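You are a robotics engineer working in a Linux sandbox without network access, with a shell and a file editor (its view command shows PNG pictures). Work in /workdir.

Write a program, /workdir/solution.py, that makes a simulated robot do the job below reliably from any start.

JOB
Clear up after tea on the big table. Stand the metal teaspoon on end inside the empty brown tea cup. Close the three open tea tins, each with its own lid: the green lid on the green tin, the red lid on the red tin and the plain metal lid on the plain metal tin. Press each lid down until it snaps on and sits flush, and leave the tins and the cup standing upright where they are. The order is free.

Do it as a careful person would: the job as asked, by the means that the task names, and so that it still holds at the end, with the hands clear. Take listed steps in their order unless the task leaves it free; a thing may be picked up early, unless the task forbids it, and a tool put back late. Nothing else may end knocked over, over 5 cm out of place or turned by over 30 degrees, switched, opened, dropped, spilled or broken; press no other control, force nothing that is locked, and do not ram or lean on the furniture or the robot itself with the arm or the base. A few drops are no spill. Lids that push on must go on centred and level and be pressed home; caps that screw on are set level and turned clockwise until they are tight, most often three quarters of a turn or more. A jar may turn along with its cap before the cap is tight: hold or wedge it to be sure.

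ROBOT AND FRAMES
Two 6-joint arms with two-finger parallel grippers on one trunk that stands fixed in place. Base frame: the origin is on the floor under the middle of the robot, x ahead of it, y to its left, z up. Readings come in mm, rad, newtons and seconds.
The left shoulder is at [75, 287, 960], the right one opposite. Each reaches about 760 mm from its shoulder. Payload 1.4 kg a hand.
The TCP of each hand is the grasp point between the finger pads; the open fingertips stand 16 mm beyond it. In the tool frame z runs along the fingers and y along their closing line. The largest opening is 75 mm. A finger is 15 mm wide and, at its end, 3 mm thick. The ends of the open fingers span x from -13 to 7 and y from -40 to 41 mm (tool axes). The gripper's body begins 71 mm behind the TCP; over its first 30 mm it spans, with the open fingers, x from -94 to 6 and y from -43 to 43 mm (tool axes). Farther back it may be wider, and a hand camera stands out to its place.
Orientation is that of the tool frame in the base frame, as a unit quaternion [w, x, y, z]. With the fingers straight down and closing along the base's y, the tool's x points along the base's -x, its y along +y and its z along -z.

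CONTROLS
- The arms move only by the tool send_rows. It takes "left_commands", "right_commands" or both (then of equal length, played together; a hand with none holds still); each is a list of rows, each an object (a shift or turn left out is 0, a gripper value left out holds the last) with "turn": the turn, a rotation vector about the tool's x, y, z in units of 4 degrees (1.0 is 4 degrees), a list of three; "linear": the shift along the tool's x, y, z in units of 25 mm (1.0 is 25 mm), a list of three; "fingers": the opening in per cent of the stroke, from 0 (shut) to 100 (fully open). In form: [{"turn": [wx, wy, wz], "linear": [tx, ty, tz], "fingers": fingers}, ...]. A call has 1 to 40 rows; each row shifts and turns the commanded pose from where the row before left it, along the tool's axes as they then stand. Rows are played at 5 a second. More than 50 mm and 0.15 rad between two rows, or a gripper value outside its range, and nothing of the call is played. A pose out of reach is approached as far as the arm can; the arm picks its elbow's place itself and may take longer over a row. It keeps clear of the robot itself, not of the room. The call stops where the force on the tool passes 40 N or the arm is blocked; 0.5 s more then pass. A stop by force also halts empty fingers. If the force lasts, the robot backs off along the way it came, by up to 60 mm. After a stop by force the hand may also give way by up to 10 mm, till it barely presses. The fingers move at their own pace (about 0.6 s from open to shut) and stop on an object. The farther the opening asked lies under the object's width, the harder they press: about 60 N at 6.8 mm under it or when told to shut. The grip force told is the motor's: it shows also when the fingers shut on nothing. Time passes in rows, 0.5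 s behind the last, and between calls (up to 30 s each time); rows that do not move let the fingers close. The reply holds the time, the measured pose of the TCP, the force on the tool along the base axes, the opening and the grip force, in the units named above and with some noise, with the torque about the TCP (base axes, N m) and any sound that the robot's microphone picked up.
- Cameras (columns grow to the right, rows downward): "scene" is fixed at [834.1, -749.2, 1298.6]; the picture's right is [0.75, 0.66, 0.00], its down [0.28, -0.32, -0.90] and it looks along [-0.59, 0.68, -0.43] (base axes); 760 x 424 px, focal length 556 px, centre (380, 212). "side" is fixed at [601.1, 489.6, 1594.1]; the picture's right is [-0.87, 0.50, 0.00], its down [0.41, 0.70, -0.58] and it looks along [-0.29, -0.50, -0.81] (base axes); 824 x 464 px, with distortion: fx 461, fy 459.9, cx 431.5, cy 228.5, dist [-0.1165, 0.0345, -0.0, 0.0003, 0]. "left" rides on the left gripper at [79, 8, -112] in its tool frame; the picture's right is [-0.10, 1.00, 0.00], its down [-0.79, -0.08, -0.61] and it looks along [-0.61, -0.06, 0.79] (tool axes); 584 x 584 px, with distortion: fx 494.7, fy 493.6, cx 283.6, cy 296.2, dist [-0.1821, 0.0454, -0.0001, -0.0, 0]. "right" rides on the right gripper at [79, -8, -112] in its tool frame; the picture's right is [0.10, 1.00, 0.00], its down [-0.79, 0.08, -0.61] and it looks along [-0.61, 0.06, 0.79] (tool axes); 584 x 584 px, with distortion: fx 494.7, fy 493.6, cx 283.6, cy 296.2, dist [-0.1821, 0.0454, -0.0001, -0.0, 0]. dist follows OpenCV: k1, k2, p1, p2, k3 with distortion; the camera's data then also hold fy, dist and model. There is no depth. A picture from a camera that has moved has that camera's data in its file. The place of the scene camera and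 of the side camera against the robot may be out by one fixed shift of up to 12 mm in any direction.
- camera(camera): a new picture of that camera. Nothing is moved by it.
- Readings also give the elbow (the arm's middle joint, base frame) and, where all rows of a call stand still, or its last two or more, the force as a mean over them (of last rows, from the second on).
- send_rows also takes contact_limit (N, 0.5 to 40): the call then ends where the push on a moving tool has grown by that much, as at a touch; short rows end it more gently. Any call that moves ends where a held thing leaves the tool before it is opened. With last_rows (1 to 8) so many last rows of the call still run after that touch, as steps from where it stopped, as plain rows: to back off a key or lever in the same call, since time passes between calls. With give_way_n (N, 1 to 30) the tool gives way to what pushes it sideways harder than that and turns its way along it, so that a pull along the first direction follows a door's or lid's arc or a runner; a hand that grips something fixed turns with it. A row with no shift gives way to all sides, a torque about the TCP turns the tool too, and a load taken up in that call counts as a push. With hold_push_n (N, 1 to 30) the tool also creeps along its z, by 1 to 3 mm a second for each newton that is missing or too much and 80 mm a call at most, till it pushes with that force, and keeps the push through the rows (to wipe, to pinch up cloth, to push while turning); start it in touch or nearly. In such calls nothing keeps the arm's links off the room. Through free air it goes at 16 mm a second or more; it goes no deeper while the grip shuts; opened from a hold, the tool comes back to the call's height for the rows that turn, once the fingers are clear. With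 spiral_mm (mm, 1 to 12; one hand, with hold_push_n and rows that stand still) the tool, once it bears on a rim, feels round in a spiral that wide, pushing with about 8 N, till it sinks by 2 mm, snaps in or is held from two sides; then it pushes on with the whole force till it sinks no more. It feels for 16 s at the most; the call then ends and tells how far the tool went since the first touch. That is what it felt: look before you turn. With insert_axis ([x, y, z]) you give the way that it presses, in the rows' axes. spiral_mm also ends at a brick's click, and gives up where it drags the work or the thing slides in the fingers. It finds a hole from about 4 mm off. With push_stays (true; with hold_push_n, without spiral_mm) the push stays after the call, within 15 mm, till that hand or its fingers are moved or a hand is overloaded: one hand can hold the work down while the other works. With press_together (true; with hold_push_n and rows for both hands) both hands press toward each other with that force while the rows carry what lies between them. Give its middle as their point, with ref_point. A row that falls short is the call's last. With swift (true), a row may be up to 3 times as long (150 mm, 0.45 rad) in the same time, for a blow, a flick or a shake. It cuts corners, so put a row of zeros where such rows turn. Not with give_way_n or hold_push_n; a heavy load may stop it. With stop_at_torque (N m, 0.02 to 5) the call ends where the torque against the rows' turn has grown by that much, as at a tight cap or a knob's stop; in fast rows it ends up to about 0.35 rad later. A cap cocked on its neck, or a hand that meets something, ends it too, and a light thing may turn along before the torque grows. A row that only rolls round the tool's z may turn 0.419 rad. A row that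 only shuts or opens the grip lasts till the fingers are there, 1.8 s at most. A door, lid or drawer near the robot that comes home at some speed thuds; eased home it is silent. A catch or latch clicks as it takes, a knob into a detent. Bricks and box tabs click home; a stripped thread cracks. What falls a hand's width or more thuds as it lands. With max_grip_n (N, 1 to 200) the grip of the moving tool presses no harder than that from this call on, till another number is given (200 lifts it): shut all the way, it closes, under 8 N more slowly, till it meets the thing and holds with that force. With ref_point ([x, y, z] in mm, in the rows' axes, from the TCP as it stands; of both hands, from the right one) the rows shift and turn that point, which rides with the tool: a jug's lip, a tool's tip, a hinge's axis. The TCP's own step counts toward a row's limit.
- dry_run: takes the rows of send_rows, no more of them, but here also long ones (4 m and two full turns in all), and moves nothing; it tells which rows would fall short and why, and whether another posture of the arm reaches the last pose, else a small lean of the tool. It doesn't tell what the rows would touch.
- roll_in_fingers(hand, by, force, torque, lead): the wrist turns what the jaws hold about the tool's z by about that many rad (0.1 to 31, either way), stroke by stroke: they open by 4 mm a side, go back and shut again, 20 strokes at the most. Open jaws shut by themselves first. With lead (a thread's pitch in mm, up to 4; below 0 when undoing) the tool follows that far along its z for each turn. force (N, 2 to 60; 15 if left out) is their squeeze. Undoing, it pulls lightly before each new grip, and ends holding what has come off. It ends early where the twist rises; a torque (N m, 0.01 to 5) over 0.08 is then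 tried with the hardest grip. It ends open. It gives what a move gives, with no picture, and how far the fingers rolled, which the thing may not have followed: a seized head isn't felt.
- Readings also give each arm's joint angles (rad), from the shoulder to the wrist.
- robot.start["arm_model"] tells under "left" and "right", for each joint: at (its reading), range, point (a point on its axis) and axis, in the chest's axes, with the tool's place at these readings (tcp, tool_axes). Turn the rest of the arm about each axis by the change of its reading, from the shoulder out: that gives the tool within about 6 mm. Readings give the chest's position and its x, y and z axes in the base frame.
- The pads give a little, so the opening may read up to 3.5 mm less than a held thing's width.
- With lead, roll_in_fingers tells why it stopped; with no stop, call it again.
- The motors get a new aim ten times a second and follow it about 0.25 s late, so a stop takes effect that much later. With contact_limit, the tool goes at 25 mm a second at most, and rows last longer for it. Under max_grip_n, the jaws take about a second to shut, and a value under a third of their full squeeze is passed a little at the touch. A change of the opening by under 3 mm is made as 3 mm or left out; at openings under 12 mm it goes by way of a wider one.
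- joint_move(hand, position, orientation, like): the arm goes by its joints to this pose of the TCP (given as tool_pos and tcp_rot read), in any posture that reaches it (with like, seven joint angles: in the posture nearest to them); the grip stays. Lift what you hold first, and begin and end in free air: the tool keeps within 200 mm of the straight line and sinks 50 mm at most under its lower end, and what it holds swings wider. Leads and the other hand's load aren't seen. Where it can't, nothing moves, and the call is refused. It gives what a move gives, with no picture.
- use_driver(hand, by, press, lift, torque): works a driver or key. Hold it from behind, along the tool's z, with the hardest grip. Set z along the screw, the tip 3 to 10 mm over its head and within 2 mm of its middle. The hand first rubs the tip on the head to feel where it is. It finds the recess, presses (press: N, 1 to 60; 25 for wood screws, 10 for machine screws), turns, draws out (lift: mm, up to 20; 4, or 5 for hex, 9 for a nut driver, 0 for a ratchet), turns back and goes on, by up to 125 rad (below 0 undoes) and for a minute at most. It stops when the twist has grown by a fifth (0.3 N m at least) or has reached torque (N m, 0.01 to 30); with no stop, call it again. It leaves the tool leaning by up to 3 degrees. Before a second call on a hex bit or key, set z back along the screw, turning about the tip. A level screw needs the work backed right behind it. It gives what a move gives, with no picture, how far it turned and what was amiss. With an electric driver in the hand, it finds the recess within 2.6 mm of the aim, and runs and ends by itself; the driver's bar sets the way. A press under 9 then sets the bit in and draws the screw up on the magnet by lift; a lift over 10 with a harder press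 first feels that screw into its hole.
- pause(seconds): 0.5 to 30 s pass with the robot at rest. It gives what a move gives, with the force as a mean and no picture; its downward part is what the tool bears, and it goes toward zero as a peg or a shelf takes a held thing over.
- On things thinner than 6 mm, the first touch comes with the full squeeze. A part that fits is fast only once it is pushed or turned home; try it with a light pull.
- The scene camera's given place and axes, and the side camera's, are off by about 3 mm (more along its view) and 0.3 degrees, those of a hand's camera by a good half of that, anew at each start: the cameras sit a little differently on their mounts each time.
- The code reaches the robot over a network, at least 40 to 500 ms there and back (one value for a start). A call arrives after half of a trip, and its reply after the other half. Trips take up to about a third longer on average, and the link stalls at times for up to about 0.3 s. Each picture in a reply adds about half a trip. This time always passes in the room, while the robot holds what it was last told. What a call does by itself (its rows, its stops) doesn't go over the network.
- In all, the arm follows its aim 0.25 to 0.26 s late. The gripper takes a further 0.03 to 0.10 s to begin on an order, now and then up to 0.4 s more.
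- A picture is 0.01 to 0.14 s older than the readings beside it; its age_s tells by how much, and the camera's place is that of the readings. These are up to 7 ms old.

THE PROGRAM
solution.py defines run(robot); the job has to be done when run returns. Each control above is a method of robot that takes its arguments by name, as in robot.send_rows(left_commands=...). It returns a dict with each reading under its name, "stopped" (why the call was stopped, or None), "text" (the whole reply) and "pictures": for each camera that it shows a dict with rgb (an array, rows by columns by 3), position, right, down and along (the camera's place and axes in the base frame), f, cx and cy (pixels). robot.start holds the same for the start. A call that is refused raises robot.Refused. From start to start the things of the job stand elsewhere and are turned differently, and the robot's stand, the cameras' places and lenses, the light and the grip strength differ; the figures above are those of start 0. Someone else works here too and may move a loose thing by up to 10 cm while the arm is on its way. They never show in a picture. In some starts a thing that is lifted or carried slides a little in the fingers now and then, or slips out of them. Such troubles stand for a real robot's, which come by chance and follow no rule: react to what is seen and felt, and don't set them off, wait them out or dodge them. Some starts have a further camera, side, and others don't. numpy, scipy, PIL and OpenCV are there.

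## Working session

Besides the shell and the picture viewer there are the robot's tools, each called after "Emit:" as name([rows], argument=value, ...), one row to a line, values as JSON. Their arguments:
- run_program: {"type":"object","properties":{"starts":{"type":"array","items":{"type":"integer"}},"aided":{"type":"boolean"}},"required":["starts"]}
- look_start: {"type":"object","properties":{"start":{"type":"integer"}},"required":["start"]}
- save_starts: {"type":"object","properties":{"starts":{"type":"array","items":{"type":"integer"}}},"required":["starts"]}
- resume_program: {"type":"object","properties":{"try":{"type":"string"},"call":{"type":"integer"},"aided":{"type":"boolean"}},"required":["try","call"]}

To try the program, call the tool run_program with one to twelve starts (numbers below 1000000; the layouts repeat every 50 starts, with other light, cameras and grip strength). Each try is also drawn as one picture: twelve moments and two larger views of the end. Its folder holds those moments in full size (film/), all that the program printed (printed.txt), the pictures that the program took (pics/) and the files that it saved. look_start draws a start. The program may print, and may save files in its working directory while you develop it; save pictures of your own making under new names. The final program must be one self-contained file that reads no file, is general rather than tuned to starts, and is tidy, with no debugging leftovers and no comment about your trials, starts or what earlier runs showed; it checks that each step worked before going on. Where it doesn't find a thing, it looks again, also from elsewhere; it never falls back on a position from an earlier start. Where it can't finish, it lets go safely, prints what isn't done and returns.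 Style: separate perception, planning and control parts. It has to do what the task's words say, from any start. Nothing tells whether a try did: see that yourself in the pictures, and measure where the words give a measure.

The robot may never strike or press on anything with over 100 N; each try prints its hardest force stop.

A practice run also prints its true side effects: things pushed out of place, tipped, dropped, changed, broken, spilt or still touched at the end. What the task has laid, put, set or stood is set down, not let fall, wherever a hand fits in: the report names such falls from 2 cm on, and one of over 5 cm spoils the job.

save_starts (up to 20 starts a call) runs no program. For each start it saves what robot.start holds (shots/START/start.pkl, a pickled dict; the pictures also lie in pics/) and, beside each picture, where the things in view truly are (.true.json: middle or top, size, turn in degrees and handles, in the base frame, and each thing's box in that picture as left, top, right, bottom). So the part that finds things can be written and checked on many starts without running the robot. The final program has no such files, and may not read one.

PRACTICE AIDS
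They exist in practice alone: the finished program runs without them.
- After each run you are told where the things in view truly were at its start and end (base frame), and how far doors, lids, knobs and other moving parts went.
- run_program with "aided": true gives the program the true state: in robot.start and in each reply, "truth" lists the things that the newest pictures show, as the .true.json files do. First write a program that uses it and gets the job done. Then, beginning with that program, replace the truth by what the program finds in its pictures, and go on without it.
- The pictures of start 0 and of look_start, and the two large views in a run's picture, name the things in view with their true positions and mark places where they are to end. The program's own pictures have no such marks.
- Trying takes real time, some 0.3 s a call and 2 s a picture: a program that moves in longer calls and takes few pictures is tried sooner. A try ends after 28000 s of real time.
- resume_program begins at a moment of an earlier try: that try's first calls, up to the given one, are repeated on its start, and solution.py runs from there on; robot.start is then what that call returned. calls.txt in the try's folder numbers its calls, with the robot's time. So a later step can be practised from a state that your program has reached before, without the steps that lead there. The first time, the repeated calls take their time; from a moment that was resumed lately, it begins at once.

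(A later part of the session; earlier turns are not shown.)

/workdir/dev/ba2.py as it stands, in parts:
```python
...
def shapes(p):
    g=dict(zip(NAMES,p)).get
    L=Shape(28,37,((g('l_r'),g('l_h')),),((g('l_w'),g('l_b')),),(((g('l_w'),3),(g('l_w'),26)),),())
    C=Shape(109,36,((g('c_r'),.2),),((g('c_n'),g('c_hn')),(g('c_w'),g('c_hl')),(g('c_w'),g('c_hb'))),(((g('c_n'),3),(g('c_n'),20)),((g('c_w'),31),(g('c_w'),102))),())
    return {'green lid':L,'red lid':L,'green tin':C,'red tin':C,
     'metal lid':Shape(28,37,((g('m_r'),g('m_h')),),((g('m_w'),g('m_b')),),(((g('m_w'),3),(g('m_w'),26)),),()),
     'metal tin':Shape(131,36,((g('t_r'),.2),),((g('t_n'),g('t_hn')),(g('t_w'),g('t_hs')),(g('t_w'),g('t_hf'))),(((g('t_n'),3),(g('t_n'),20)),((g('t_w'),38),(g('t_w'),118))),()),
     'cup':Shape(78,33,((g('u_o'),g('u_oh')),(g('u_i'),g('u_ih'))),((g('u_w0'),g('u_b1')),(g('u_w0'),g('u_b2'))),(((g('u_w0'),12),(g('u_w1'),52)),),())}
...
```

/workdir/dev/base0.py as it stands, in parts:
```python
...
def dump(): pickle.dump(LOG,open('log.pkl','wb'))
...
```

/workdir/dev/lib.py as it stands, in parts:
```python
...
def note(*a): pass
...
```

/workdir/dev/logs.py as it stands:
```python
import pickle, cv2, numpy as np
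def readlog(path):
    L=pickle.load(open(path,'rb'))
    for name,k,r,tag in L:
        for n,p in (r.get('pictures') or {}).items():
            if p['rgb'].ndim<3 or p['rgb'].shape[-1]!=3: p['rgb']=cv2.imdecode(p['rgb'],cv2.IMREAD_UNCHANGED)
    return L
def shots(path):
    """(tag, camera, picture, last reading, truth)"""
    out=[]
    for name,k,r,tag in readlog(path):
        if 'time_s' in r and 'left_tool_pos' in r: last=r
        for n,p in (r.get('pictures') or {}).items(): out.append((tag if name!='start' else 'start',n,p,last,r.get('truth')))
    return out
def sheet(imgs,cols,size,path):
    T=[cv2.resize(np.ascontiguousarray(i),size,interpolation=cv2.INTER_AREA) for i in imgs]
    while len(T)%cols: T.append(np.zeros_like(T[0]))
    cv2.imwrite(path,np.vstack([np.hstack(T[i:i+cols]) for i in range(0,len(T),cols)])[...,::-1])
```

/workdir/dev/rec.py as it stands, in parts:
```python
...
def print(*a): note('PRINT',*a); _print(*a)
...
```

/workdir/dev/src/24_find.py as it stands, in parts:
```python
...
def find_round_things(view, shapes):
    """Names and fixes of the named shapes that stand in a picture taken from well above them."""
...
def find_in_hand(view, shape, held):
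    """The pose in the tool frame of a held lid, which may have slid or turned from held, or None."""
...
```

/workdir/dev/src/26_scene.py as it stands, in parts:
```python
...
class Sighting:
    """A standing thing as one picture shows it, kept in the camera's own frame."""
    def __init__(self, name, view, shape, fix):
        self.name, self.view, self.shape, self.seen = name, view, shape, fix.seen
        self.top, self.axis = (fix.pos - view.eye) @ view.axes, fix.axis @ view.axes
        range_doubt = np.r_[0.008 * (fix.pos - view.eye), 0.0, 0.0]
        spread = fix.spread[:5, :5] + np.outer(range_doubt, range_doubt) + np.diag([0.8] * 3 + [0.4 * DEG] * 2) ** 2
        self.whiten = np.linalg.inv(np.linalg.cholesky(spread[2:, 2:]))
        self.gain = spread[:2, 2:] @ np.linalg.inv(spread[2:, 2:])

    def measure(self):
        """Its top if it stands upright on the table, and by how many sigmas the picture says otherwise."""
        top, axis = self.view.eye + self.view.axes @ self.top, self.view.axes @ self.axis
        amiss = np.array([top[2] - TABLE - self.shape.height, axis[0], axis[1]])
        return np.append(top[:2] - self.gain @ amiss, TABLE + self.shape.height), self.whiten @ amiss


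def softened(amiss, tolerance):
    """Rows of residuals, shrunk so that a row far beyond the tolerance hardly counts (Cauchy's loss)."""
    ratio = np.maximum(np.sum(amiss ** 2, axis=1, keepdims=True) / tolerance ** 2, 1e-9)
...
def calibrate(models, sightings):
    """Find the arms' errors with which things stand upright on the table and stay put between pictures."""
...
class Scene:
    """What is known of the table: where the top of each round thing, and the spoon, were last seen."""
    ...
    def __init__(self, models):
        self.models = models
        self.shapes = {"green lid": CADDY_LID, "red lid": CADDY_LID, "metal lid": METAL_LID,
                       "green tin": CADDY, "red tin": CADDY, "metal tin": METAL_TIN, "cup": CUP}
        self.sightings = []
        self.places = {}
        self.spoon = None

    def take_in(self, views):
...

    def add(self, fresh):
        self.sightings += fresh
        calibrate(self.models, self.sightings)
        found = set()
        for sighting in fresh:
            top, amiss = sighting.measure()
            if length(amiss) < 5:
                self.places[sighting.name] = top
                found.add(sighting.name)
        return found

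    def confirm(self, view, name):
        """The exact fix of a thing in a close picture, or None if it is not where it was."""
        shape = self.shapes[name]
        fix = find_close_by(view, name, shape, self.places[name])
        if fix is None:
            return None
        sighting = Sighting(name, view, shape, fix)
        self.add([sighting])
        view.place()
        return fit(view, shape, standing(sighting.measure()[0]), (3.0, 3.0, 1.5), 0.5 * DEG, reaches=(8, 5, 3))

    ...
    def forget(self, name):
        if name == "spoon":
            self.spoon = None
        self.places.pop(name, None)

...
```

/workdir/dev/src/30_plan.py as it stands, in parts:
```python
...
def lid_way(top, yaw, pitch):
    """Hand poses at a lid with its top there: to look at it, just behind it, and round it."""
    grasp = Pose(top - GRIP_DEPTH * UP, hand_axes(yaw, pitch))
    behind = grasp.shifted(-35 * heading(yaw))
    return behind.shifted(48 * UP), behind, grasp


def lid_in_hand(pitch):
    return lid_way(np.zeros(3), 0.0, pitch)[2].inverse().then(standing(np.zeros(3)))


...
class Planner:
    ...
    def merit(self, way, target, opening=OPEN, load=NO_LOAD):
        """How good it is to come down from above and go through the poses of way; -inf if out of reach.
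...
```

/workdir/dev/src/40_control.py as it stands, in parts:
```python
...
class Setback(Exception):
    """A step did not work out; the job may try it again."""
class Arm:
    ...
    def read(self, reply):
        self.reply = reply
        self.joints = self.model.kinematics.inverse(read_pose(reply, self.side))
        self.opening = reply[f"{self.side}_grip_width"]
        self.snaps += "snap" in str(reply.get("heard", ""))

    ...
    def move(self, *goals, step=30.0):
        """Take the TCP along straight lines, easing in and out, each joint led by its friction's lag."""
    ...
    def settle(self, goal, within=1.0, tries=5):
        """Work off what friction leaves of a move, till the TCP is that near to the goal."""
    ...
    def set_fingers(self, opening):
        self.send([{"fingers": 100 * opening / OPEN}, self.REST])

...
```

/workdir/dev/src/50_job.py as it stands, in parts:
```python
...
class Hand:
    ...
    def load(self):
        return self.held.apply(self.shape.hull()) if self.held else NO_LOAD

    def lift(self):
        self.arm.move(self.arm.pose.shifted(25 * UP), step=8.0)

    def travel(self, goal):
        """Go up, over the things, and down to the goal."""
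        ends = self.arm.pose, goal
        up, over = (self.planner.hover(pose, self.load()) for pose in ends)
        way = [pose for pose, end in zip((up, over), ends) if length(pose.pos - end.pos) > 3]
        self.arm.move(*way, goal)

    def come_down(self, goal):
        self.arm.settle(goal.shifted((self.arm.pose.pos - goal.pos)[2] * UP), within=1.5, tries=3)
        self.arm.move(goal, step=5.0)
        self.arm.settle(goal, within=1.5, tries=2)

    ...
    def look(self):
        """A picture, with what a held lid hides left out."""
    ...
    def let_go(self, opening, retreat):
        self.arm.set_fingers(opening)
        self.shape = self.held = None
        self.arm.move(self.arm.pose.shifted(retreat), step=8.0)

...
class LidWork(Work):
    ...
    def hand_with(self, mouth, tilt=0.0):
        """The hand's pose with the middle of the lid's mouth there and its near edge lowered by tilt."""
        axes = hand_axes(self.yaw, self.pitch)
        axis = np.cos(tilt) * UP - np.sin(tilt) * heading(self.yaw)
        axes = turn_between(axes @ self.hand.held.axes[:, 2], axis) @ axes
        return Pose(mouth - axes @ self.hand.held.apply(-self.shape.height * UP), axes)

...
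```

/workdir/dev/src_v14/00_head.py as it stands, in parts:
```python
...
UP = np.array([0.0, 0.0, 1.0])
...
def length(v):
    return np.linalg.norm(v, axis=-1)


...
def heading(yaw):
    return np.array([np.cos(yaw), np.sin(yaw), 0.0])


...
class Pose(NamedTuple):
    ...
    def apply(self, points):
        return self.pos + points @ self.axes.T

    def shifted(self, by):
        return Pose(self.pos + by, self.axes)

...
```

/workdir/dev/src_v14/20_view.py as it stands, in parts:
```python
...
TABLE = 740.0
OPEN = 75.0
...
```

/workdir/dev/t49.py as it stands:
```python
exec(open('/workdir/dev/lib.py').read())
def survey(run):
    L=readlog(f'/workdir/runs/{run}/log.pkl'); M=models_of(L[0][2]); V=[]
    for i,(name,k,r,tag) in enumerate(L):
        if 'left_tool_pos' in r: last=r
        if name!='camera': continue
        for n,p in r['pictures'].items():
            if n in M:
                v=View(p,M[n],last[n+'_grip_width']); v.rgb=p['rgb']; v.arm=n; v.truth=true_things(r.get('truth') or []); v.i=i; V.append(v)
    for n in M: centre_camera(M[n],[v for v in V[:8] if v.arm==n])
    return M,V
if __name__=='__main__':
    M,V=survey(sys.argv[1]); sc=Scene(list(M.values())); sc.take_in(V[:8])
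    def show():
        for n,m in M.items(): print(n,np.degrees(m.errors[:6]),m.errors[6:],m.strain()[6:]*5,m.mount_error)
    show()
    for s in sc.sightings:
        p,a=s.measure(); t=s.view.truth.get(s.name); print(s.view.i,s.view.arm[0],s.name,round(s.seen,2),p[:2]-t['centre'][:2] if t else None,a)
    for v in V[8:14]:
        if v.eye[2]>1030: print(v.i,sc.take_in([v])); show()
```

```bash
cd /workdir && cat dev/src/50_job.py
```

```text
# ============================================================ the job

COLOURS = ("green", "red", "metal")
ATTEMPTS = 5
ROUNDS = 9


class Hand:
    """One arm with its planner, and what it carries."""

    def __init__(self, arm, scene):
        self.arm, self.scene = arm, scene
        self.planner = Planner(arm.model, scene)
        self.outward = np.sign(arm.model.kinematics.foot[1])
        self.shape = self.held = None

    def load(self):
        return self.held.apply(self.shape.hull()) if self.held else NO_LOAD

    def lift(self):
        self.arm.move(self.arm.pose.shifted(25 * UP), step=8.0)

    def travel(self, goal):
        """Go up, over the things, and down to the goal."""
        ends = self.arm.pose, goal
        up, over = (self.planner.hover(pose, self.load()) for pose in ends)
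        way = [pose for pose, end in zip((up, over), ends) if length(pose.pos - end.pos) > 3]
        self.arm.move(*way, goal)

    def come_down(self, goal):
        self.arm.settle(goal.shifted((self.arm.pose.pos - goal.pos)[2] * UP), within=1.5, tries=3)
        self.arm.move(goal, step=5.0)
        self.arm.settle(goal, within=1.5, tries=2)

    def park(self):
        rest = Pose(self.arm.model.kinematics.foot + [200, 150 * self.outward, 40], hand_axes(0.0, 5 * DEG))
        if length(self.arm.pose.pos - rest.pos) > 40:
            self.travel(rest)

    def look(self):
        """A picture, with what a held lid hides left out."""
        view = self.arm.look()
        if isinstance(self.shape, Round):
            held = find_in_hand(view, self.shape, self.held)
            if held is None:
                raise Setback("the lid is not seen between the fingers")
            note('  held', held.pos, np.degrees(turn_of(turn_between(self.held.axes[:,2], held.axes[:,2]))))  #D
            self.held = held
            view.cover(view.hand.apply(self.load()))
        return view

    def look_at(self, point, yaw):
        """A picture of a point from above, in a list that is empty if the arm cannot get there."""
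        pose = self.planner.viewpoint(point, yaw)
        if pose is None:
            return []
        self.travel(pose)
        return [self.look()]

    def sweep(self, turn):
        """Pictures of this arm's half of the table."""
        points = ((370, 290, 14), (510, 290, 100), (510, 90, 100), (370, 90, 14))
        return [view for x, y, height in points
                for view in self.look_at(np.array([x, y * self.outward, TABLE + height]), -turn * self.outward)]

    def spot(self, name):
        """Look where a thing was and, if it is gone, round about."""
        place = self.scene.place_of(name)
        bearing = self.arm.model.bearing(place)
        for ahead, aside, turn in ((0, 0, 0), (-70, 0, 0), (60, 0, 0), (0, 80, -0.5), (0, -80, 0.5)):
            if name in self.scene.take_in(self.look_at(place + rot_z(bearing) @ [ahead, aside, 0], bearing + turn)):
                note('spot', name, self.scene.place_of(name), ahead, aside)  #D
                return
        self.scene.forget(name)
        raise Setback(f"the {name} is not where it was")

    def let_go(self, opening, retreat):
        self.arm.set_fingers(opening)
        self.shape = self.held = None
        self.arm.move(self.arm.pose.shifted(retreat), step=8.0)

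    def press(self, seat):
        """Push down ever harder with the hand at that pose, till a snap is heard or the robot stops it."""
        snaps = self.arm.snaps
        with suppress(Setback):
            for force in range(4, 46, 3):
                self.arm.bear(seat, force)
                note('  press', force, self.arm.pose.pos - seat.pos)  #D
                if self.arm.snaps > snaps:
                    break
        for _ in range(2):
            self.arm.bear(seat, 1.0)


class Work:
    """Something done with one thing in one hand. After a setback, the thing is put back where it lay."""

    def __init__(self, hand, name):
        self.hand, self.arm, self.scene, self.name = hand, hand.arm, hand.scene, name

    def __enter__(self):
        return self

    def __exit__(self, kind, setback, trace):
        for _ in range(3 if kind is Setback else 0):
            with suppress(Setback):
                self.give_up()
                return

    def give_up(self):
        self.arm.send([Arm.REST] * 3)
        if self.hand.held and not self.still_held():
            note('LOST', self.name)  #D
            self.hand.shape = self.hand.held = None
            self.scene.forget(self.name)
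        if not self.hand.held:
            self.arm.set_fingers(min(self.arm.opening + 25, OPEN))
        self.hand.lift()
        self.arm.anchor()
        if self.hand.held:
            self.put_back()


class LidWork(Work):
    """Takes one lid to its tin and presses it home."""

    TILT = 6 * DEG
    SHORT = 4.5

    def __init__(self, hand, lid, tin, plan):
        super().__init__(hand, lid)
        self.tin, self.plan, self.yaw, self.pitch = tin, plan, plan.yaw, plan.pitch
        self.shape = self.scene.shapes[lid]

    def still_held(self):
        return self.arm.opening > self.shape.radius

    def take(self):
        """Slide the open fingers round the lid from behind, which centres it, and shut them."""
        self.arm.set_fingers(OPEN)
        self.hand.travel(lid_way(self.scene.places[self.name], self.yaw, self.pitch)[0])
        fix = self.scene.confirm(self.hand.look(), self.name)
        if fix is None:
            raise Setback(f"the {self.name} is not where it was")
        note('lid', fix.pos, fix.score)  #D
        _, behind, grasp = lid_way(fix.pos, self.yaw, self.pitch)
        self.arm.move(behind, step=12.0)
        self.arm.settle(behind)
        for _ in range(3):
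            self.arm.move(grasp, step=3.0)
            self.arm.settle(grasp, within=2.0, tries=3)
            view = self.hand.look()
            held = find_in_hand(view, self.shape, lid_in_hand(self.pitch))
            if held is None:
                raise Setback(f"the {self.name} did not come between the fingers")
            grasp = lid_way(view.hand.apply(held.pos), self.yaw, self.pitch)[2]
            note('  round', view.hand.apply(held.pos) - fix.pos, grasp.pos - view.hand.pos)  #D
            if length(grasp.pos - view.hand.pos) < 4.0:
                break
        self.arm.set_fingers(0.0)
        if self.arm.opening < 2 * self.shape.radius - 7:
            raise Setback(f"the fingers missed the {self.name}")
        self.hand.shape, self.hand.held = self.shape, held
        self.hand.lift()

    def put_back(self):
        self.yaw = self.plan.yaw
        with suppress(Setback):
            self.hand.look()
        goal = self.hand_with(self.scene.places[self.name] - self.shape.height * UP)
        self.hand.travel(goal.shifted(25 * UP))
        self.hand.come_down(goal)
        self.hand.let_go(OPEN, 15 * UP - 30 * heading(self.yaw))

    def hand_with(self, mouth, tilt=0.0):
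        """The hand's pose with the middle of the lid's mouth there and its near edge lowered by tilt."""
        axes = hand_axes(self.yaw, self.pitch)
        axis = np.cos(tilt) * UP - np.sin(tilt) * heading(self.yaw)
        axes = turn_between(axes @ self.hand.held.axes[:, 2], axis) @ axes
        return Pose(mouth - axes @ self.hand.held.apply(-self.shape.height * UP), axes)

    def mouth(self):
        return self.arm.pose.then(self.hand.held).apply(-self.shape.height * UP)

    def face_tin(self):
        """Carry the lid to just short of the tin; the middle of the tin's top, or None if it is not there."""
        merit, self.yaw = self.hand.planner.approach(self.tin, self.pitch, self.hand.load())
        if merit < POOR:
            raise Setback(f"the {self.tin} cannot be reached with the lid")
        self.hand.travel(self.hand_with(self.scene.places[self.tin] - 35 * heading(self.yaw) + 27 * UP))
        fix = self.scene.confirm(self.hand.look(), self.tin)
        note('tin', merit, fix and (fix.pos, round(fix.score,2), round(fix.seen,2)))  #D
        return fix and fix.pos

    def hook(self, top):
        """Hook the lid's near edge behind the neck and slide it on till it drops over; whether it did."""
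        frame = rot_z(self.yaw)
        start = self.hand_with(top + frame @ [-self.SHORT, 0, 11], self.TILT)
        self.arm.move(start, step=8.0)
        self.arm.settle(start, within=2.5, tries=2)
        fix = fit(self.hand.look(), self.scene.shapes[self.tin], standing(top), (3.0, 3.0, 1.0), 0.3 * DEG)
        note('  tin again', fix.pos - top, fix.score, fix.seen)  #D
        if fix.score < 0.45:
            return False
        self.arm.move(self.hand_with(fix.pos + frame @ [-self.SHORT, 0, 0], self.TILT), step=3.0)
        for _ in range(20):
            ahead, aside, over = (self.mouth() - fix.pos) @ frame
            sag = (self.arm.pose.pos - self.arm.model.pose(self.arm.aim).pos)[2]
            note('  hook', np.array([ahead, aside, over, sag]))  #D
            if over < -9:
                return True
            if ahead > 7:
                break
            forward = 1.5 if over < 1 or sag > 12 else -0.5 * (ahead + self.SHORT)
            self.arm.nudge(frame @ [forward, -0.5 * aside, -1.5 if sag < 14 else 0.0])
        return False

    def put_on(self):
        """Set the lid on the tin, press it down and let go."""
        for _ in range(ATTEMPTS):
            top = self.face_tin()
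            if top is None:
                self.hand.spot(self.tin)
            elif self.hook(top):
                self.hand.press(self.hand_with(self.mouth()))
                self.hand.let_go(OPEN, 15 * UP - 40 * heading(self.yaw))
                return
            else:
                self.hand.lift()
        raise Setback(f"the {self.name} did not go onto the {self.tin}")


class PressWork(Work):
    """Presses a lid that lies on its tin home, with the fingertips from above."""

    FINGERTIP = np.array([7.0, 0.0, 16.0])

    def press(self, plan):
        self.arm.set_fingers(OPEN)
        self.hand.travel(lid_way(self.scene.places[self.name], plan.yaw, plan.pitch)[0])
        fix = self.scene.confirm(self.hand.look(), self.name)
        if fix is None:
            raise Setback(f"the {self.name} is not where it was")
        self.arm.set_fingers(36.0)
        axes = hand_axes(plan.yaw, plan.pitch)
        seat = Pose(fix.pos - axes @ self.FINGERTIP, axes)
        self.arm.move(seat.shifted(15 * UP), step=8.0)
        self.hand.come_down(seat)
        self.hand.press(seat)
        self.hand.lift()
        self.hand.let_go(OPEN, -35 * heading(plan.yaw))


class SpoonWork(Work):
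    """Takes the spoon by its handle and stands it in the cup, or lays it down more handily."""

    SINK = 5.0

    def __init__(self, hand, grip):
        super().__init__(hand, "spoon")
        self.grip = grip
        self.in_cup = self.earlier = None

    def still_held(self):
        return self.arm.opening > 0.5

    def take(self):
        self.arm.set_fingers(self.grip.opening)
        self.hand.travel(self.grip.hand_for(self.scene.spoon).shifted(30 * UP))
        fix = find_spoon_close_by(self.hand.look(), self.scene.spoon)
        if fix is None:
            raise Setback("the spoon is not where it was")
        self.scene.spoon = Pose(np.append(fix.pos[:2], TABLE), rot_z(yaw_of(fix.axes[:, 0])))
        goal = self.grip.hand_for(self.scene.spoon)
        self.hand.come_down(goal.shifted(-self.SINK * UP))
        if length(self.arm.pose.pos - goal.pos) > 9:
            raise Setback("the hand did not get down to the spoon")
        self.arm.set_fingers(0.0)
        if not self.still_held():
            raise Setback("the fingers missed the spoon")
        self.hand.shape, self.hand.held = SPOON, self.grip.held()
        self.hand.lift()
        note('spoon grip', self.arm.opening)  #D
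        self.hand.look()  #D

    def give_up(self):
        self.hand.planner.failed_grips.append(self.grip)
        super().give_up()

    def put_back(self):
        self.lay(self.scene.spoon)

    def lay(self, spoon):
        goal = self.grip.hand_for(spoon)
        way = self.hand.planner.low_way(self.grip, self.arm.pose, [goal.shifted(25 * UP)])
        note('lay low', way and way[1].pos - goal.pos)  #D
        if way:
            self.arm.move(*way)
        else:
            self.hand.travel(goal.shifted(25 * UP))
        self.hand.come_down(goal)
        self.scene.spoon = spoon
        self.hand.let_go(self.grip.opening, 30 * UP)

    def find_cup(self):
        """See where the cup stands, and choose the pose that the spoon is to have in it."""
        self.hand.spot("cup")
        self.earlier = self.arm.look_from_afar()
        merit, yaw, lean = self.hand.planner.into_cup(self.grip)
        note('into cup', merit, yaw / DEG, lean / DEG)  #D
        if merit < POOR:
            raise Setback("the cup cannot be reached with the spoon")
        self.in_cup = spoon_in_cup(self.scene.places["cup"], yaw, lean)

    def cup_has_gone(self):
        return cup_has_gone(self.earlier, self.arm.look_from_afar(), self.scene.places["cup"])

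    def lower_into_cup(self):
        """Bring the spoon upright over the cup and lower it; whether the cup was still there."""
        goal = self.grip.hand_for(self.in_cup)
        self.hand.travel(goal.shifted(CUP_ENTRY * UP))
        self.arm.settle(goal.shifted(CUP_ENTRY * UP), within=2.0)
        self.hand.look()  #D
        if self.cup_has_gone():
            return False
        self.arm.move(goal.shifted(12 * UP), step=8.0)
        self.hand.come_down(goal)
        self.hand.look()  #D
        note('in cup', self.arm.pose.pos - goal.pos, self.arm.opening)  #D
        if not self.still_held() or length(self.arm.pose.pos - goal.pos) > 15:
            raise Setback("the spoon did not go into the cup")
        return True

    def stand(self):
        way = self.hand.planner.swing(self.grip, self.arm.pose, self.in_cup)
        note('swing', way and way[1].pos - self.arm.pose.pos)  #D
        self.arm.move(*way)
        for _ in range(ATTEMPTS):
            if self.lower_into_cup():
                break
            self.find_cup()
        else:
            raise Setback("the cup is not where it was")
        self.scene.forget("spoon")
        self.hand.let_go(self.grip.opening + 18, -45 * self.arm.pose.axes[:, 2] + 15 * UP)
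        if not self.stands_in_cup(self.hand.look()):
            self.hand.spot("cup")
            if not self.stands_in_cup(self.hand.look()):
                raise Setback("the spoon is not seen in the cup")

    def stands_in_cup(self, view):
        cup = find_close_by(view, "cup", CUP, self.scene.places["cup"])
        leans = product(np.arange(0, 360, 10) * DEG, (22 * DEG, 32 * DEG))
        return cup is not None and handle_shows(view, [spoon_in_cup(cup.pos, yaw, lean) for yaw, lean in leans])


class Job:
    def __init__(self, robot):
        arms = [Arm(robot, side) for side in ("left", "right")]
        self.scene = Scene([arm.model for arm in arms])
        self.hands = {arm.side: Hand(arm, self.scene) for arm in arms}
        self.planners = [hand.planner for hand in self.hands.values()]
        self.left_to_do = [f"{colour} tin" for colour in COLOURS] + ["spoon"]
        self.snapped = set()

    def use(self, side):
        """The hand of that side, with the other one out of its way."""
        for hand in self.hands.values():
            if hand.arm.side != side:
                hand.park()
        return self.hands[side]

    def survey(self, turn):
        views = []
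        for side in self.hands:
            hand = self.use(side)
            hand.arm.set_fingers(OPEN)
            own = hand.sweep(turn)
            centre_camera(hand.arm.model, own)
            views += own
        self.scene.take_in(views)
        note('survey', {k: v[:2].round() for k, v in self.scene.places.items()}, self.scene.place_of('spoon'))  #D

    def search(self, *names):
        """Survey the table, from ever other sides, till the named things are found."""
        for turn in (0.0, 0.5, -0.4, None):
            missing = [name for name in names if self.scene.place_of(name) is None]
            if missing and turn is None:
                raise Setback("not found: " + ", ".join(missing))
            if missing:
                self.survey(turn)

    def fresh_plan(self, name, make_plan):
        """The plan for a thing, made after the hand that is to carry it out has seen it from above."""
        plan = make_plan()
        for _ in range(3):
            if plan.merit < POOR:
                break
            side = plan.side
            self.use(side).spot(name)
            plan = make_plan()
            if plan.side == side and plan.merit >= POOR:
                note('plan', name, plan.side, plan.merit, (plan.yaw/DEG, plan.pitch/DEG) if name!='spoon' else (plan.grip, plan.lay_at and (plan.lay_at.pos, yaw_of(plan.lay_at.axes[:,0])/DEG)))  #D
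                return plan
        raise Setback(f"no way to get at the {name}")

    def plan_lid(self, lid, tin):
        return max(planner.plan_lid(lid, tin) for planner in self.planners)

    def close(self, tin):
        lid = tin.replace("tin", "lid")
        if lid in self.scene.shapes:
            self.search(lid, tin)
            plan = self.fresh_plan(lid, lambda: self.plan_lid(lid, tin))
            hand = self.use(plan.side)
            snaps = hand.arm.snaps
            with LidWork(hand, lid, tin, plan) as work:
                work.take()
                work.put_on()
            self.scene.put_together(lid, tin)
        else:
            self.search(tin)
            plan = self.fresh_plan(tin, lambda: max(planner.plan_press(tin) for planner in self.planners))
            hand = self.use(plan.side)
            snaps = hand.arm.snaps
            with PressWork(hand, tin) as work:
                work.press(plan)
        if hand.arm.snaps > snaps:
            self.snapped.add(tin)
        fix = self.scene.confirm(hand.look(), tin)
        note('closed', tin in self.snapped, fix and (fix.pos, fix.score))  #D
        if fix is None:
            hand.spot(tin)
        if tin not in self.snapped:
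            raise Setback(f"the {lid} has not snapped on")
        self.left_to_do.remove(tin)

    def stand_spoon(self, _):
        self.search("spoon", "cup")
        plan = self.fresh_plan("spoon", lambda: plan_spoon(self.planners, self.scene))
        with SpoonWork(self.use(plan.side), plan.grip) as work:
            if plan.lay_at:
                work.take()
                work.lay(plan.lay_at)
            else:
                work.find_cup()
                work.take()
                work.stand()
                self.left_to_do.remove("spoon")

    def ease(self, name):
        """How easy a part of the job is as things stand. The spoon comes last, when the lids are out of its way."""
        lid = name.replace("tin", "lid")
        return self.plan_lid(lid, name).merit if {lid, name} <= set(self.scene.places) else -np.inf

    def do(self):
        for hand in self.hands.values():
            hand.arm.anchor()
        with suppress(Setback):
            self.search("spoon", *self.scene.shapes)
        for _ in range(ROUNDS):
            this_round = list(self.left_to_do)
            while this_round and not any(hand.held for hand in self.hands.values()):
                name = max(this_round, key=self.ease)
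                this_round.remove(name)
                try:
                    (self.stand_spoon if name == "spoon" else self.close)(name)
                except Setback as setback:
                    print(f"{name}: {setback}")
        for hand in self.hands.values():
            with suppress(Setback):
                hand.park()
        print("not done: " + ", ".join(self.left_to_do) if self.left_to_do else "all done")


def run(robot):
    Job(robot).do()
```

```bash
cd /workdir && cat dev/t51.py dev/lib.py dev/sum.py dev/x4.py; ls runs | cut -c1-3 | uniq -c
```

```text
exec(open('/workdir/dev/t49.py').read().split("if __name__")[0])
# all round-thing sightings in high views: true/false, amiss, score
I=[]
for run in sys.argv[2:]:
    run=run[5:]; M,V=survey(run); sc=Scene(list(M.values())); t0=time.time()
    F=[(Sighting(n,v,sc.shapes[n],f),f) for v in V[:8] for n,f in find_round_things(v,sc.shapes)]; t1=time.time(); sc.add([s for s,f in F]); t1=time.time()-t1
    T={}
    for v in V[:8]: T.update(v.truth)
    E=np.array([sc.places[n][:2]-T[n]['centre'][:2] for n in sc.places if n in T]); sh=np.median(E,axis=0); o=[]
    for s,f in F:
        p,a=s.measure()
        if s.name in T and length(p[:2]-T[s.name]['centre'][:2]-sh)>30:
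            o.append(f'{s.name}@{p[:2].round()} a{length(a):.1f} s{f.score:.2f}')
            c=s.view.project(s.view.eye+s.view.axes@s.top).astype(int); im=np.ascontiguousarray(s.view.rgb.copy()); cv2.circle(im,tuple(int(x) for x in c),5,(255,0,255),-1); I.append(im)
    good=[length(s.measure()[1]) for s,f in F if s.name in T and length(s.measure()[0][:2]-T[s.name]['centre'][:2]-sh)<=30]
    print(run,len(sc.places),f'{t1:.1f}s shift',sh.round(),'maxerr %.0f'%length(E-sh).max(),'amiss max %.1f'%max(good),'minscore %.2f'%min(f.score for s,f in F),o,flush=True)
if I: sheet(I[:8],4,(400,400),sys.argv[1])
import sys,glob,pickle,time
sys.path.insert(0,'/workdir/dev')
for _f in sorted(glob.glob('/workdir/dev/src/*.py')): exec(compile(open(_f).read(),_f,'exec'))
from logs import *
def note(*a): pass
np.set_printoptions(precision=2, suppress=True, linewidth=200)
def q2R(q): return Rotation.from_quat([q[1],q[2],q[3],q[0]]).as_matrix()
def models_of(s): return {n:ArmModel(s,n) for n in ('left','right')}
def true_things(tr):
    out={}
    for base,names in (('tea caddy',('green tin','red tin')),('tea caddy lid',('green lid','red lid'))):
        for t in tr:
            if t['name']==base and 'size' in t: out.setdefault(base,[]).append(t)
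    one={'tea tin':'metal tin','tea tin lid':'metal lid','brown tea cup':'cup','teaspoon':'spoon'}
    res=[(one[t['name']],t) for t in tr if t['name'] in one and 'size' in t]
    for base,kind in (('tea caddy','tin'),('tea caddy lid','lid')):
        for t in out.get(base,[]): res.append((('green ' if t['centre'][1]<-70 else 'red ')+kind,t))
    return dict(res)
def views_of(path):
    L=readlog(path); M=models_of(L[0][2]); out=[]
    for name,k,r,tag in L:
        if 'left_tool_pos' in r: last=r
        if name!='camera': continue
        for n,p in r['pictures'].items():
            if n in M:
                v=View(p,M[n],last[n+'_grip_width']); v.rgb=p['rgb']; v.tag=tag; v.arm=n; v.truth=true_things(r.get('truth') or []); v.last=last
                out.append(v)
    return M,out
def true_calibrate(M,V,skip=('cup',)):
    S=[]
    for v in V:
        if v.eye[2]>1030: S+=[Sighting(n,v,SHAPES[n],f) for n,f in find_round_things(v,SHAPES)]
    calibrate(list(M.values()),S)
    def ttop(s):
        t=s.view.truth.get(s.name); return None if t is None else np.array(t['centre'][:2])
    for rnd in range(3):
        S=[s for s in S if s.name not in skip and ttop(s) is not None and length(s.measure()[0][:2]-ttop(s))<25 and s.score>.7]
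        def res(e):
            for m,o in zip(M.values(),e.reshape(2,-1)): m.errors=o[:9]; m.mount_error=o[9:]
            for v in V: v.place()
            ms=[s.measure() for s in S]
            return np.concatenate([np.r_[m.strain(),m.mount_error/1.5] for m in M.values()]+[np.r_[a,(p[:2]-ttop(s))/1.] for (p,a),s in zip(ms,S)])
        e=least_squares(res,np.concatenate([np.r_[m.errors,m.mount_error] for m in M.values()]),x_scale=np.tile([DEG]*6+[3]*6,2),loss='cauchy',f_scale=3).x; res(e)
        if rnd==2: break
        S=[]
        for v in V:
            for n,t in v.truth.items():
                if n in SHAPES and t.get('tilt',0)==0 and t['foot_top_z'][0]<742:
                    P=np.r_[t['centre'][:2],TABLE+SHAPES[n].height]
                    if (P-v.eye)@v.axes[:,2]<60: continue
                    f=fit(v,SHAPES[n],standing(P),6,1.5*DEG)
                    if f.seen>.6: S.append(Sighting(n,v,SHAPES[n],f))
    return S
def loadV(st):
    out=[]
    for d in pickle.load(open(f'/tmp/V{st}.pkl','rb')):
        v=View.__new__(View); v.__dict__.update(d); out.append(v)
    return out
SHAPES=Scene([]).shapes
import os
def cached_views(run):
    """views of a run, self-calibrated, with truth shifted into the self-calibrated frame"""
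    L=readlog(f'/workdir/runs/{run}/log.pkl'); M=models_of(L[0][2]); V=[]
    for i,(name,k,r,tag) in enumerate(L):
        if 'left_tool_pos' in r: last=r
        if name!='camera': continue
        for n,p in r['pictures'].items():
            if n in M:
                v=View(p,M[n],last[n+'_grip_width']); v.rgb=p['rgb']; v.arm=n; v.truth=true_things(r.get('truth') or []); v.last=last; v.i=i; v.run=run; v.opening=last[n+'_grip_width']
                V.append(v)
    c=f'/workdir/runs/{run}/cal.pkl'
    if not os.path.exists(c):
        for n in M: centre_camera(M[n],[v for v in V if v.arm==n and v.eye[2]>1030 and v.opening>74][:4])
        S=[Sighting(n,v,SHAPES[n],f) for v in V if v.eye[2]>1030 for n,f in find_round_things(v,SHAPES) if n in v.truth and length(f.pos[:2]-v.truth[n]['centre'][:2])<45 and v.truth[n]['foot_top_z'][0]<742 and not (n.endswith('tin') and v.truth.get(n.replace('tin','lid'),{'centre':[0,0,0]})['centre'][2]>800)]
        calibrate(list(M.values()),S)
        sh=np.median([s.measure()[0][:2]-s.view.truth[s.name]['centre'][:2] for s in S],axis=0)
        pickle.dump(({n:(m.errors,m.mount_error) for n,m in M.items()},sh),open(c,'wb'))
    E,sh=pickle.load(open(c,'rb'))
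    for n,m in M.items(): m.errors,m.mount_error=E[n]
    for v in V: v.place(); v.shift=np.r_[sh,0]
    return V
def true_spoon(v):
    t=v.truth.get('spoon')
    if t and t['foot_top_z'][1]<756: return Pose(np.r_[t['centre'][:2],TABLE]+v.shift,rot_z(t['yaw']*DEG))
import sys,re,os,pickle
exec(open('/workdir/dev/lib.py').read())
for run in sys.argv[1:]:
    N=open(run+'/notes.txt').read().split('\n'); o=[]; hooks=0; force=0
    for l in N:
        t=l.split('] ',1)[-1].strip(); w=t.split()
        if not w: continue
        if w[0]=='plan': o.append(f'|{w[1][0]}{w[2][0] if w[1]!="spoon" else "p"}'+(f'{w[3][0]}{float(w[4]):.0f}' if w[1]!='spoon' else f'{w[2][0]}{float(w[3]):.0f}'+('' if t.endswith('None)') else 'L')))
        elif w[0]=='hook': hooks+=1
        elif w[0]=='press': force=w[1]
        elif w[0]=='closed': o.append(f'h{hooks} F{force}'+('' if w[1]=='True' and w[2]!='None' else ' ?'+w[1]+w[2])); hooks=0
        elif w[0]=='handle': o.append('H'+w[1])
        elif w[0]=='into': o.append(f'c{float(w[2]):.0f}')
        elif w[0]=='tin' and w[-1]=='None': o.append('notin')
        elif w[0]=='PRINT' and w[1]!='all': o.append('<'+t[6:60]+'>')
        elif w[0]=='LOST': o.append('LOST')
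        elif w[0]=='survey': o.append('S')
        elif w[0]=='held':
            x=np.array(re.findall(r'-?\d+\.?\d*',t),float)
            if abs(x[3:]).max()>2.5: o.append(f'tilt{x[3:]}')
    print(os.path.basename(run),' '.join(o))

def _exp(robot):
    job=Job(robot); sc=job.scene
    for h in job.hands.values(): h.arm.anchor()
    job.search('spoon',*sc.shapes)
    home=Pose(np.array([sc.places['red lid'][0]-5,sc.places['red lid'][1]-130,TABLE]),sc.spoon.axes)
    def tr(h):
        t=[t for t in h.arm.robot.log[-1][2].get('truth',[]) if t['name']=='teaspoon']
        return t and (t[0]['foot_top_z'],t[0].get('tilt'),t[0].get('yaw'))
    for al,roll,pitch in ((10,25,16),(10,-25,0),(-12,25,0),(-12,-25,24),(47.5,0,16),(47.5,15,0),(47.5,-15,24),(10,25,-16),(10,-25,32),(-12,25,32),(47.5,0,-8),(47.5,15,32),(-12,-25,-16)):
        o=[]
        try:
            job.search('spoon')
            def mk():
                return max((SpoonPlan(p.at_spoon(g,sc.spoon),p.model.side,g,home) for p in job.planners for g in (SpoonGrip(f,pitch*DEG,al,roll*DEG) for f in (1,-1))),key=lambda p:p.merit)
            plan=job.fresh_plan('spoon',mk); hand=job.use(plan.side); o+=[plan.side,plan.grip.facing,round(plan.merit)]
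            with SpoonWork(hand,plan.grip) as w:
                w.take(); o+=[hand.arm.opening,tr(hand)]
                hand.arm.move(hand.arm.pose.shifted(20*UP)); hand.look(); o+=[hand.arm.opening,tr(hand)]
                w.lay(home); hand.look(); o+=[tr(hand)]
        except Setback as e: o.append(str(e)[:60])
        note('EXP',al,roll,pitch,*o)
_run=_exp
      1 003
      1 004
      1 005
      2 006
      1 007
      1 008
      6 009
      1 010
      6 011
      1 012
      6 013
     12 014
      2 015
      2 016
      3 017
      2 018
     12 019
      2 020
      4 021
```

```bash
cd /workdir && cat dev/t49.py | head -30; cat > dev/t52.py <<'E'
exec(open('/workdir/dev/t49.py').read().split("if __name__")[0])
rows=[]
for run in sys.argv[2:]:
    run=run[5:]; M,V=survey(run); sc=Scene(list(M.values()))
    F=[(Sighting(n,v,sc.shapes[n],f),f) for v in V[:8] for n,f in find_round_things(v,sc.shapes)]; sc.add([s for s,f in F])
    T={}
    for v in V[:8]: T.update(v.truth)
    E=np.array([sc.places[n][:2]-T[n]['centre'][:2] for n in sc.places if n in T]); sh=np.median(E,axis=0)
    for s,f in F:
        p,a=s.measure()
        rows.append((run,s.name,V.index(s.view),length(p[:2]-T[s.name]['centre'][:2]-sh) if s.name in T else -1,f.score,f.seen,length(a),p))
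pickle.dump(rows,open(sys.argv[1],'wb'))
E
(python dev/t52.py /tmp/s1.pkl runs/014* runs/013* > /tmp/o1 2>&1 &  python dev/t52.py /tmp/s2.pkl runs/019* runs/021* >/tmp/o2 2>&1; wait); cat /tmp/o1 /tmp/o2 | tail
python - <<'E'
import pickle,numpy as np
R=pickle.load(open('/tmp/s1.pkl','rb'))+pickle.load(open('/tmp/s2.pkl','rb'))
print(len(R))
for r in R:
    if r[3]>30 and r[6]<8: print(r[0],r[1],r[2],'%.0f s%.2f seen%.2f a%.1f'%r[3:7])
for n in sorted({r[1] for r in R}):
    g=np.array([r[3:7] for r in R if r[1]==n and 0<=r[3]<=30])
    print(n,len(g),'err',np.percentile(g[:,0],[50,95,100]).round(1),'score',np.percentile(g[:,1],[0,5,50]).round(2),'seen',np.percentile(g[:,2],[0,5,50]).round(2),'amiss',np.percentile(g[:,3],[50,95,100]).round(1))
E
```

```text
exec(open('/workdir/dev/lib.py').read())
def survey(run):
    L=readlog(f'/workdir/runs/{run}/log.pkl'); M=models_of(L[0][2]); V=[]
    for i,(name,k,r,tag) in enumerate(L):
        if 'left_tool_pos' in r: last=r
        if name!='camera': continue
        for n,p in r['pictures'].items():
            if n in M:
                v=View(p,M[n],last[n+'_grip_width']); v.rgb=p['rgb']; v.arm=n; v.truth=true_things(r.get('truth') or []); v.i=i; V.append(v)
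    for n in M: centre_camera(M[n],[v for v in V[:8] if v.arm==n])
    return M,V
if __name__=='__main__':
    M,V=survey(sys.argv[1]); sc=Scene(list(M.values())); sc.take_in(V[:8])
    def show():
        for n,m in M.items(): print(n,np.degrees(m.errors[:6]),m.errors[6:],m.strain()[6:]*5,m.mount_error)
    show()
    for s in sc.sightings:
        p,a=s.measure(); t=s.view.truth.get(s.name); print(s.view.i,s.view.arm[0],s.name,round(s.seen,2),p[:2]-t['centre'][:2] if t else None,a)
    for v in V[8:14]:
        if v.eye[2]>1030: print(v.i,sc.take_in([v])); show()
683
014_start10 metal tin 5 277 s0.74 seen0.78 a7.2
014_start12 metal lid 0 325 s0.80 seen0.57 a6.8
014_start14 metal lid 0 321 s0.81 seen0.54 a6.9
014_start14 metal lid 3 354 s0.84 seen0.50 a6.9
014_start14 metal tin 7 105 s0.69 seen0.54 a3.0
014_start19 green lid 3 117 s0.79 seen0.53 a1.3
013_start4 metal lid 3 387 s0.79 seen0.56 a7.5
019_start12 metal lid 0 325 s0.79 seen0.57 a7.0
019_start25 metal lid 7 319 s0.82 seen0.53 a6.7
019_start29 metal tin 5 189 s0.68 seen1.00 a7.2
021_start12 metal lid 0 326 s0.79 seen0.57 a6.9
cup 83 err [3.  5.7 7. ] score [0.72 0.78 0.86] seen [0.49 0.55 1.  ] amiss [0.9 1.8 3.7]
green lid 73 err [1.5 3.8 5.3] score [0.86 0.87 0.91] seen [0.46 0.52 1.  ] amiss [0.7 1.2 1.3]
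green tin 77 err [1.8 3.9 5.7] score [0.7  0.73 0.81] seen [0.54 0.59 0.99] amiss [0.9 1.8 2.3]
metal lid 94 err [1.2 2.9 4.7] score [0.71 0.76 0.82] seen [0.48 0.62 1.  ] amiss [0.8 1.4 1.5]
metal tin 113 err [1.3 2.6 4. ] score [0.75 0.79 0.84] seen [0.51 0.62 1.  ] amiss [1.  1.8 2.3]
red lid 101 err [1.8 3.5 4.6] score [0.85 0.87 0.92] seen [0.46 0.59 1.  ] amiss [0.7 1.4 1.5]
red tin 114 err [1.8 4.3 6. ] score [0.72 0.77 0.83] seen [0.47 0.52 1.  ] amiss [0.9 2.  2.9]
```

```bash
cd /workdir && python - <<'E'
p='dev/src/26_scene.py'; s=open(p).read()
s=s.replace("""        self.name, self.view, self.shape, self.seen = name, view, shape, fix.seen
""","""        self.name, self.view, self.shape, self.seen, self.score = name, view, shape, fix.seen, fix.score
""")
s=s.replace("""        return np.append(top[:2] - self.gain @ amiss, TABLE + self.shape.height), self.whiten @ amiss
""","""        return np.append(top[:2] - self.gain @ amiss, TABLE + self.shape.height), self.whiten @ amiss

    def trust(self):
        return self.seen * (self.score - 0.45) / (1 + (length(self.measure()[1]) / 3) ** 2)
""")
s=s.replace("""        self.places = {}
        self.spoon = None
""","""        self.places, self.trust = {}, {}
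        self.spoon = None
""")
old=s[s.index("    def add(self, fresh):"):s.index("    def confirm(self")]
new='''    def add(self, fresh):
        """Calibrate anew and note where things stand; of two sightings at odds, the more trusted one counts."""
        self.sightings += fresh
        calibrate(self.models, self.sightings)
        found = set()
        for sighting in sorted(fresh, key=Sighting.trust, reverse=True):
            name, (top, amiss) = sighting.name, sighting.measure()
            too_far = length(top - self.places.get(name, top)) > 150
            rivals = [other for other, place in self.places.items() if other != name and length((place - top)[:2]) < 45]
            if name in found or length(amiss) > 5 or too_far or any(self.trust[r] > sighting.trust() for r in rivals):
                continue
            for rival in rivals:
                self.forget(rival)
            self.places[name], self.trust[name] = top, sighting.trust()
            found.add(name)
        return found

'''
s=s.replace(old,new)
open(p,'w').write(s)
E
grep -n "places\[" dev/src/*.py | wc -l; (python dev/t51.py /tmp/a.png runs/014* > /tmp/o1 2>&1 &  python dev/t51.py /tmp/b.png runs/019* >/tmp/o2 2>&1; wait); cat /tmp/o1 /tmp/o2 | cut -c1-90
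```

```text
14
014_start10 7 0.1s shift [-0.  3.] maxerr 2 amiss max 1.7 minscore 0.74 ['metal tin@[ 460.
014_start11 7 0.2s shift [-1. -3.] maxerr 3 amiss max 2.5 minscore 0.70 ['metal lid@[654. 
014_start12 7 0.2s shift [-1.  1.] maxerr 3 amiss max 2.0 minscore 0.73 ['metal lid@[695. 
014_start13 7 0.2s shift [-3. -2.] maxerr 3 amiss max 1.8 minscore 0.80 []
014_start14 7 0.1s shift [-1. -0.] maxerr 4 amiss max 1.4 minscore 0.69 ['metal lid@[630. 
014_start15 7 0.1s shift [-3. -3.] maxerr 3 amiss max 1.4 minscore 0.80 []
014_start16 7 0.1s shift [-2. -3.] maxerr 3 amiss max 2.4 minscore 0.70 []
014_start17 7 0.1s shift [-1.  1.] maxerr 3 amiss max 1.7 minscore 0.78 []
014_start18 7 0.2s shift [-4.  2.] maxerr 5 amiss max 2.3 minscore 0.69 ['metal tin@[ 491.
014_start19 7 0.2s shift [-1.  1.] maxerr 5 amiss max 1.7 minscore 0.76 ['green lid@[ 439.
014_start8 7 0.1s shift [ 4. -3.] maxerr 5 amiss max 2.3 minscore 0.77 []
014_start9 7 0.2s shift [2. 0.] maxerr 7 amiss max 1.8 minscore 0.81 []
019_start12 7 0.1s shift [-1.  1.] maxerr 3 amiss max 1.9 minscore 0.73 ['metal lid@[696. 
019_start13 7 0.1s shift [-3. -2.] maxerr 3 amiss max 1.7 minscore 0.80 []
019_start20 7 0.1s shift [-4. -7.] maxerr 5 amiss max 3.7 minscore 0.74 []
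019_start21 7 0.2s shift [-1.  4.] maxerr 5 amiss max 1.7 minscore 0.75 []
019_start22 7 0.1s shift [-0.  0.] maxerr 4 amiss max 2.9 minscore 0.72 []
019_start23 7 0.1s shift [-2. -4.] maxerr 4 amiss max 1.6 minscore 0.74 ['metal lid@[626. 
019_start24 7 0.2s shift [2. 5.] maxerr 3 amiss max 1.6 minscore 0.77 ['metal lid@[598. 14
019_start25 7 0.1s shift [-3. -0.] maxerr 3 amiss max 1.7 minscore 0.78 ['metal lid@[634. 
019_start26 7 0.3s shift [-1. -3.] maxerr 5 amiss max 1.9 minscore 0.69 ['metal tin@[ 521.
019_start27 7 0.1s shift [ 1. -1.] maxerr 4 amiss max 1.6 minscore 0.78 []
019_start28 7 0.1s shift [ -5. -10.] maxerr 3 amiss max 1.4 minscore 0.77 []
019_start29 7 0.3s shift [ 4. -3.] maxerr 5 amiss max 2.1 minscore 0.68 ['metal tin@[ 524.
```

```bash
cd /workdir && python - <<'E'
import glob,re,numpy as np
from collections import Counter
C=Counter()
for f in sorted(glob.glob('runs/01[3-9]*/notes.txt')+glob.glob('runs/02*/notes.txt')):
    cur=None; G=[]
    for l in open(f):
        t=l.split('] ',1)[-1].strip()
        if t.startswith('lid '): cur=[]; G.append(cur)
        if t.startswith('round'): cur.append(t[6:])
    for g in G:
        C[len(g)]+=1
        if len(g)>1: print(f[5:-10],' | '.join(g))
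print(C)
E
```

```text
018_start12 [6.7 5.8 0.4] [6.5 5.2 1.8] | [7.9 5.7 0.3] [1.7 1.7 0. ]
019_start12 [3.7 1.3 0.1] [ 3.9  1.9 -1.6] | [ 5.   1.1 -0.2] [ 0.2 -0.9 -0.2]
021_start28 [ 5.2 -0.6 -0.3] [ 4.4 -0.3 -0.1] | [ 5.4 -2.2 -0.2] [ 0.6 -1.   0.4]
Counter({1: 124, 2: 3, 0: 1})
```

```bash
cd /workdir && grep -n -A8 "\] lid " runs/021*/notes.txt | grep -B3 -A4 '!!.*force\|!!.*block' | cut -c1-220 | head -30
```

```text
(no output)
```

```bash
cd /workdir && grep -n "PRINT\|!!" runs/021*/notes.txt | grep -v snap | cut -c1-260 | head -20; grep -n -A4 "\] lid " runs/021*/notes.txt | grep -A3 -B3 EXP | cut -c1-240 | head -20
```

```text
runs/021_start12/notes.txt:4:[27] lid [ 434.3 -177.7  770.4] 0.85
runs/021_start12/notes.txt-5-[29]   settle [-0.1  0.1 -1.6] [-0.1 -0.1  0. ] 1
runs/021_start12/notes.txt-6-[33]   settle [-29.9  -9.8  -3.1] [-2.2  7.1  0.8] 2
runs/021_start12/notes.txt-7-[38] EXP! the green lid did not come between the fingers
runs/021_start12/notes.txt-8-[41] spot red lid [440.9 200.9 768. ] 0 0
--
runs/021_start12/notes.txt:10:[44] lid [440.2 201.  769.4] 0.85
```

```bash
cd /workdir && python - <<'E'
p='dev/src/50_job.py'; s=open(p).read()
old=s[s.index('''    def take(self):
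        """Slide the open fingers round the lid'''):s.index("    def hand_with(self, mouth")]
new='''    def slide_round(self, rise):
        """Slide the open fingers round the lid from behind, which centres it; its pose in the hand, or None."""
        self.hand.travel(lid_way(self.scene.places[self.name], self.yaw, self.pitch)[0])
        fix = self.scene.confirm(self.hand.look(), self.name)
        if fix is None:
            raise Setback(f"the {self.name} is not where it was")
        note('lid', fix.pos, fix.score)  #D
        _, behind, grasp = lid_way(fix.pos + rise * UP, self.yaw, self.pitch)
        self.arm.move(behind, step=12.0)
        self.arm.settle(behind)
        for _ in range(3):
            self.arm.move(grasp, step=3.0)
            self.arm.settle(grasp, within=2.0, tries=3)
            view = self.hand.look()
            held = find_in_hand(view, self.shape, lid_in_hand(self.pitch))
            if held is None:
                break
            grasp = lid_way(view.hand.apply(held.pos) + rise * UP, self.yaw, self.pitch)[2]
            note('  round', view.hand.apply(held.pos) - fix.pos, grasp.pos - view.hand.pos)  #D
            if length(grasp.pos - view.hand.pos) < 4.0 + rise:
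                return held
        return None

    def take(self):
        self.arm.set_fingers(OPEN)
        held = self.slide_round(0.0) or self.slide_round(4.0)
        if held is None:
            raise Setback(f"the {self.name} did not come between the fingers")
        self.arm.set_fingers(0.0)
        if self.arm.opening < 2 * self.shape.radius - 7:
            raise Setback(f"the fingers missed the {self.name}")
        self.hand.shape, self.hand.held = self.shape, held
        self.scene.forget(self.name)
        self.hand.lift()

    def put_back(self):
        """Set the lid down where it lay or, if something has come too near that place, beside it."""
        with suppress(Setback):
            self.hand.look()
        self.yaw = self.plan.yaw
        places = list(self.scene.places_near(self.lay_at, 30)) + [self.lay_at]
        goals = [self.hand_with(place - self.shape.height * UP) for place in places]
        merits = [min(self.hand.planner.merit([goal], self.lay_at, self.name, load=self.hand.load()), 0) for goal in goals]
        best = np.argmax(merits)
        self.hand.travel(goals[best].shifted(25 * UP))
        self.hand.come_down(goals[best])
        self.hand.let_go(OPEN, 15 * UP - 30 * heading(self.yaw))

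'''
s=s.replace(old,new)
open(p,'w').write(s)
E
grep -n "merit(\|jut(" dev/src/*.py
```

```text
dev/src/30_plan.py:127:    def merit(self, way, target, opening=OPEN, load=NO_LOAD):
dev/src/30_plan.py:144:        return min(gap, 10 + 0.5 * (gap - 10), 18) + 30 * min(room, 0.2) - 0.3 * self.jut(points, target) - 6
dev/src/30_plan.py:146:    def jut(self, points, target):
dev/src/30_plan.py:158:            merit = self.merit(way[::2] if len(load) else way, name, load=load)
dev/src/30_plan.py:179:        merit = self.merit([grip.hand_for(spoon)], "spoon", grip.opening, grip.load())
dev/src/30_plan.py:189:            if min(map(self.model.room, poses)) > 0.03 and self.jut(points, "spoon") < 20 \
dev/src/30_plan.py:208:            merit = self.merit([hand.shifted(CUP_ENTRY * UP), hand], "cup", grip.opening, grip.load())
dev/src/50_job.py:180:        merits = [min(self.hand.planner.merit([goal], self.lay_at, self.name, load=self.hand.load()), 0) for goal in goals]
```

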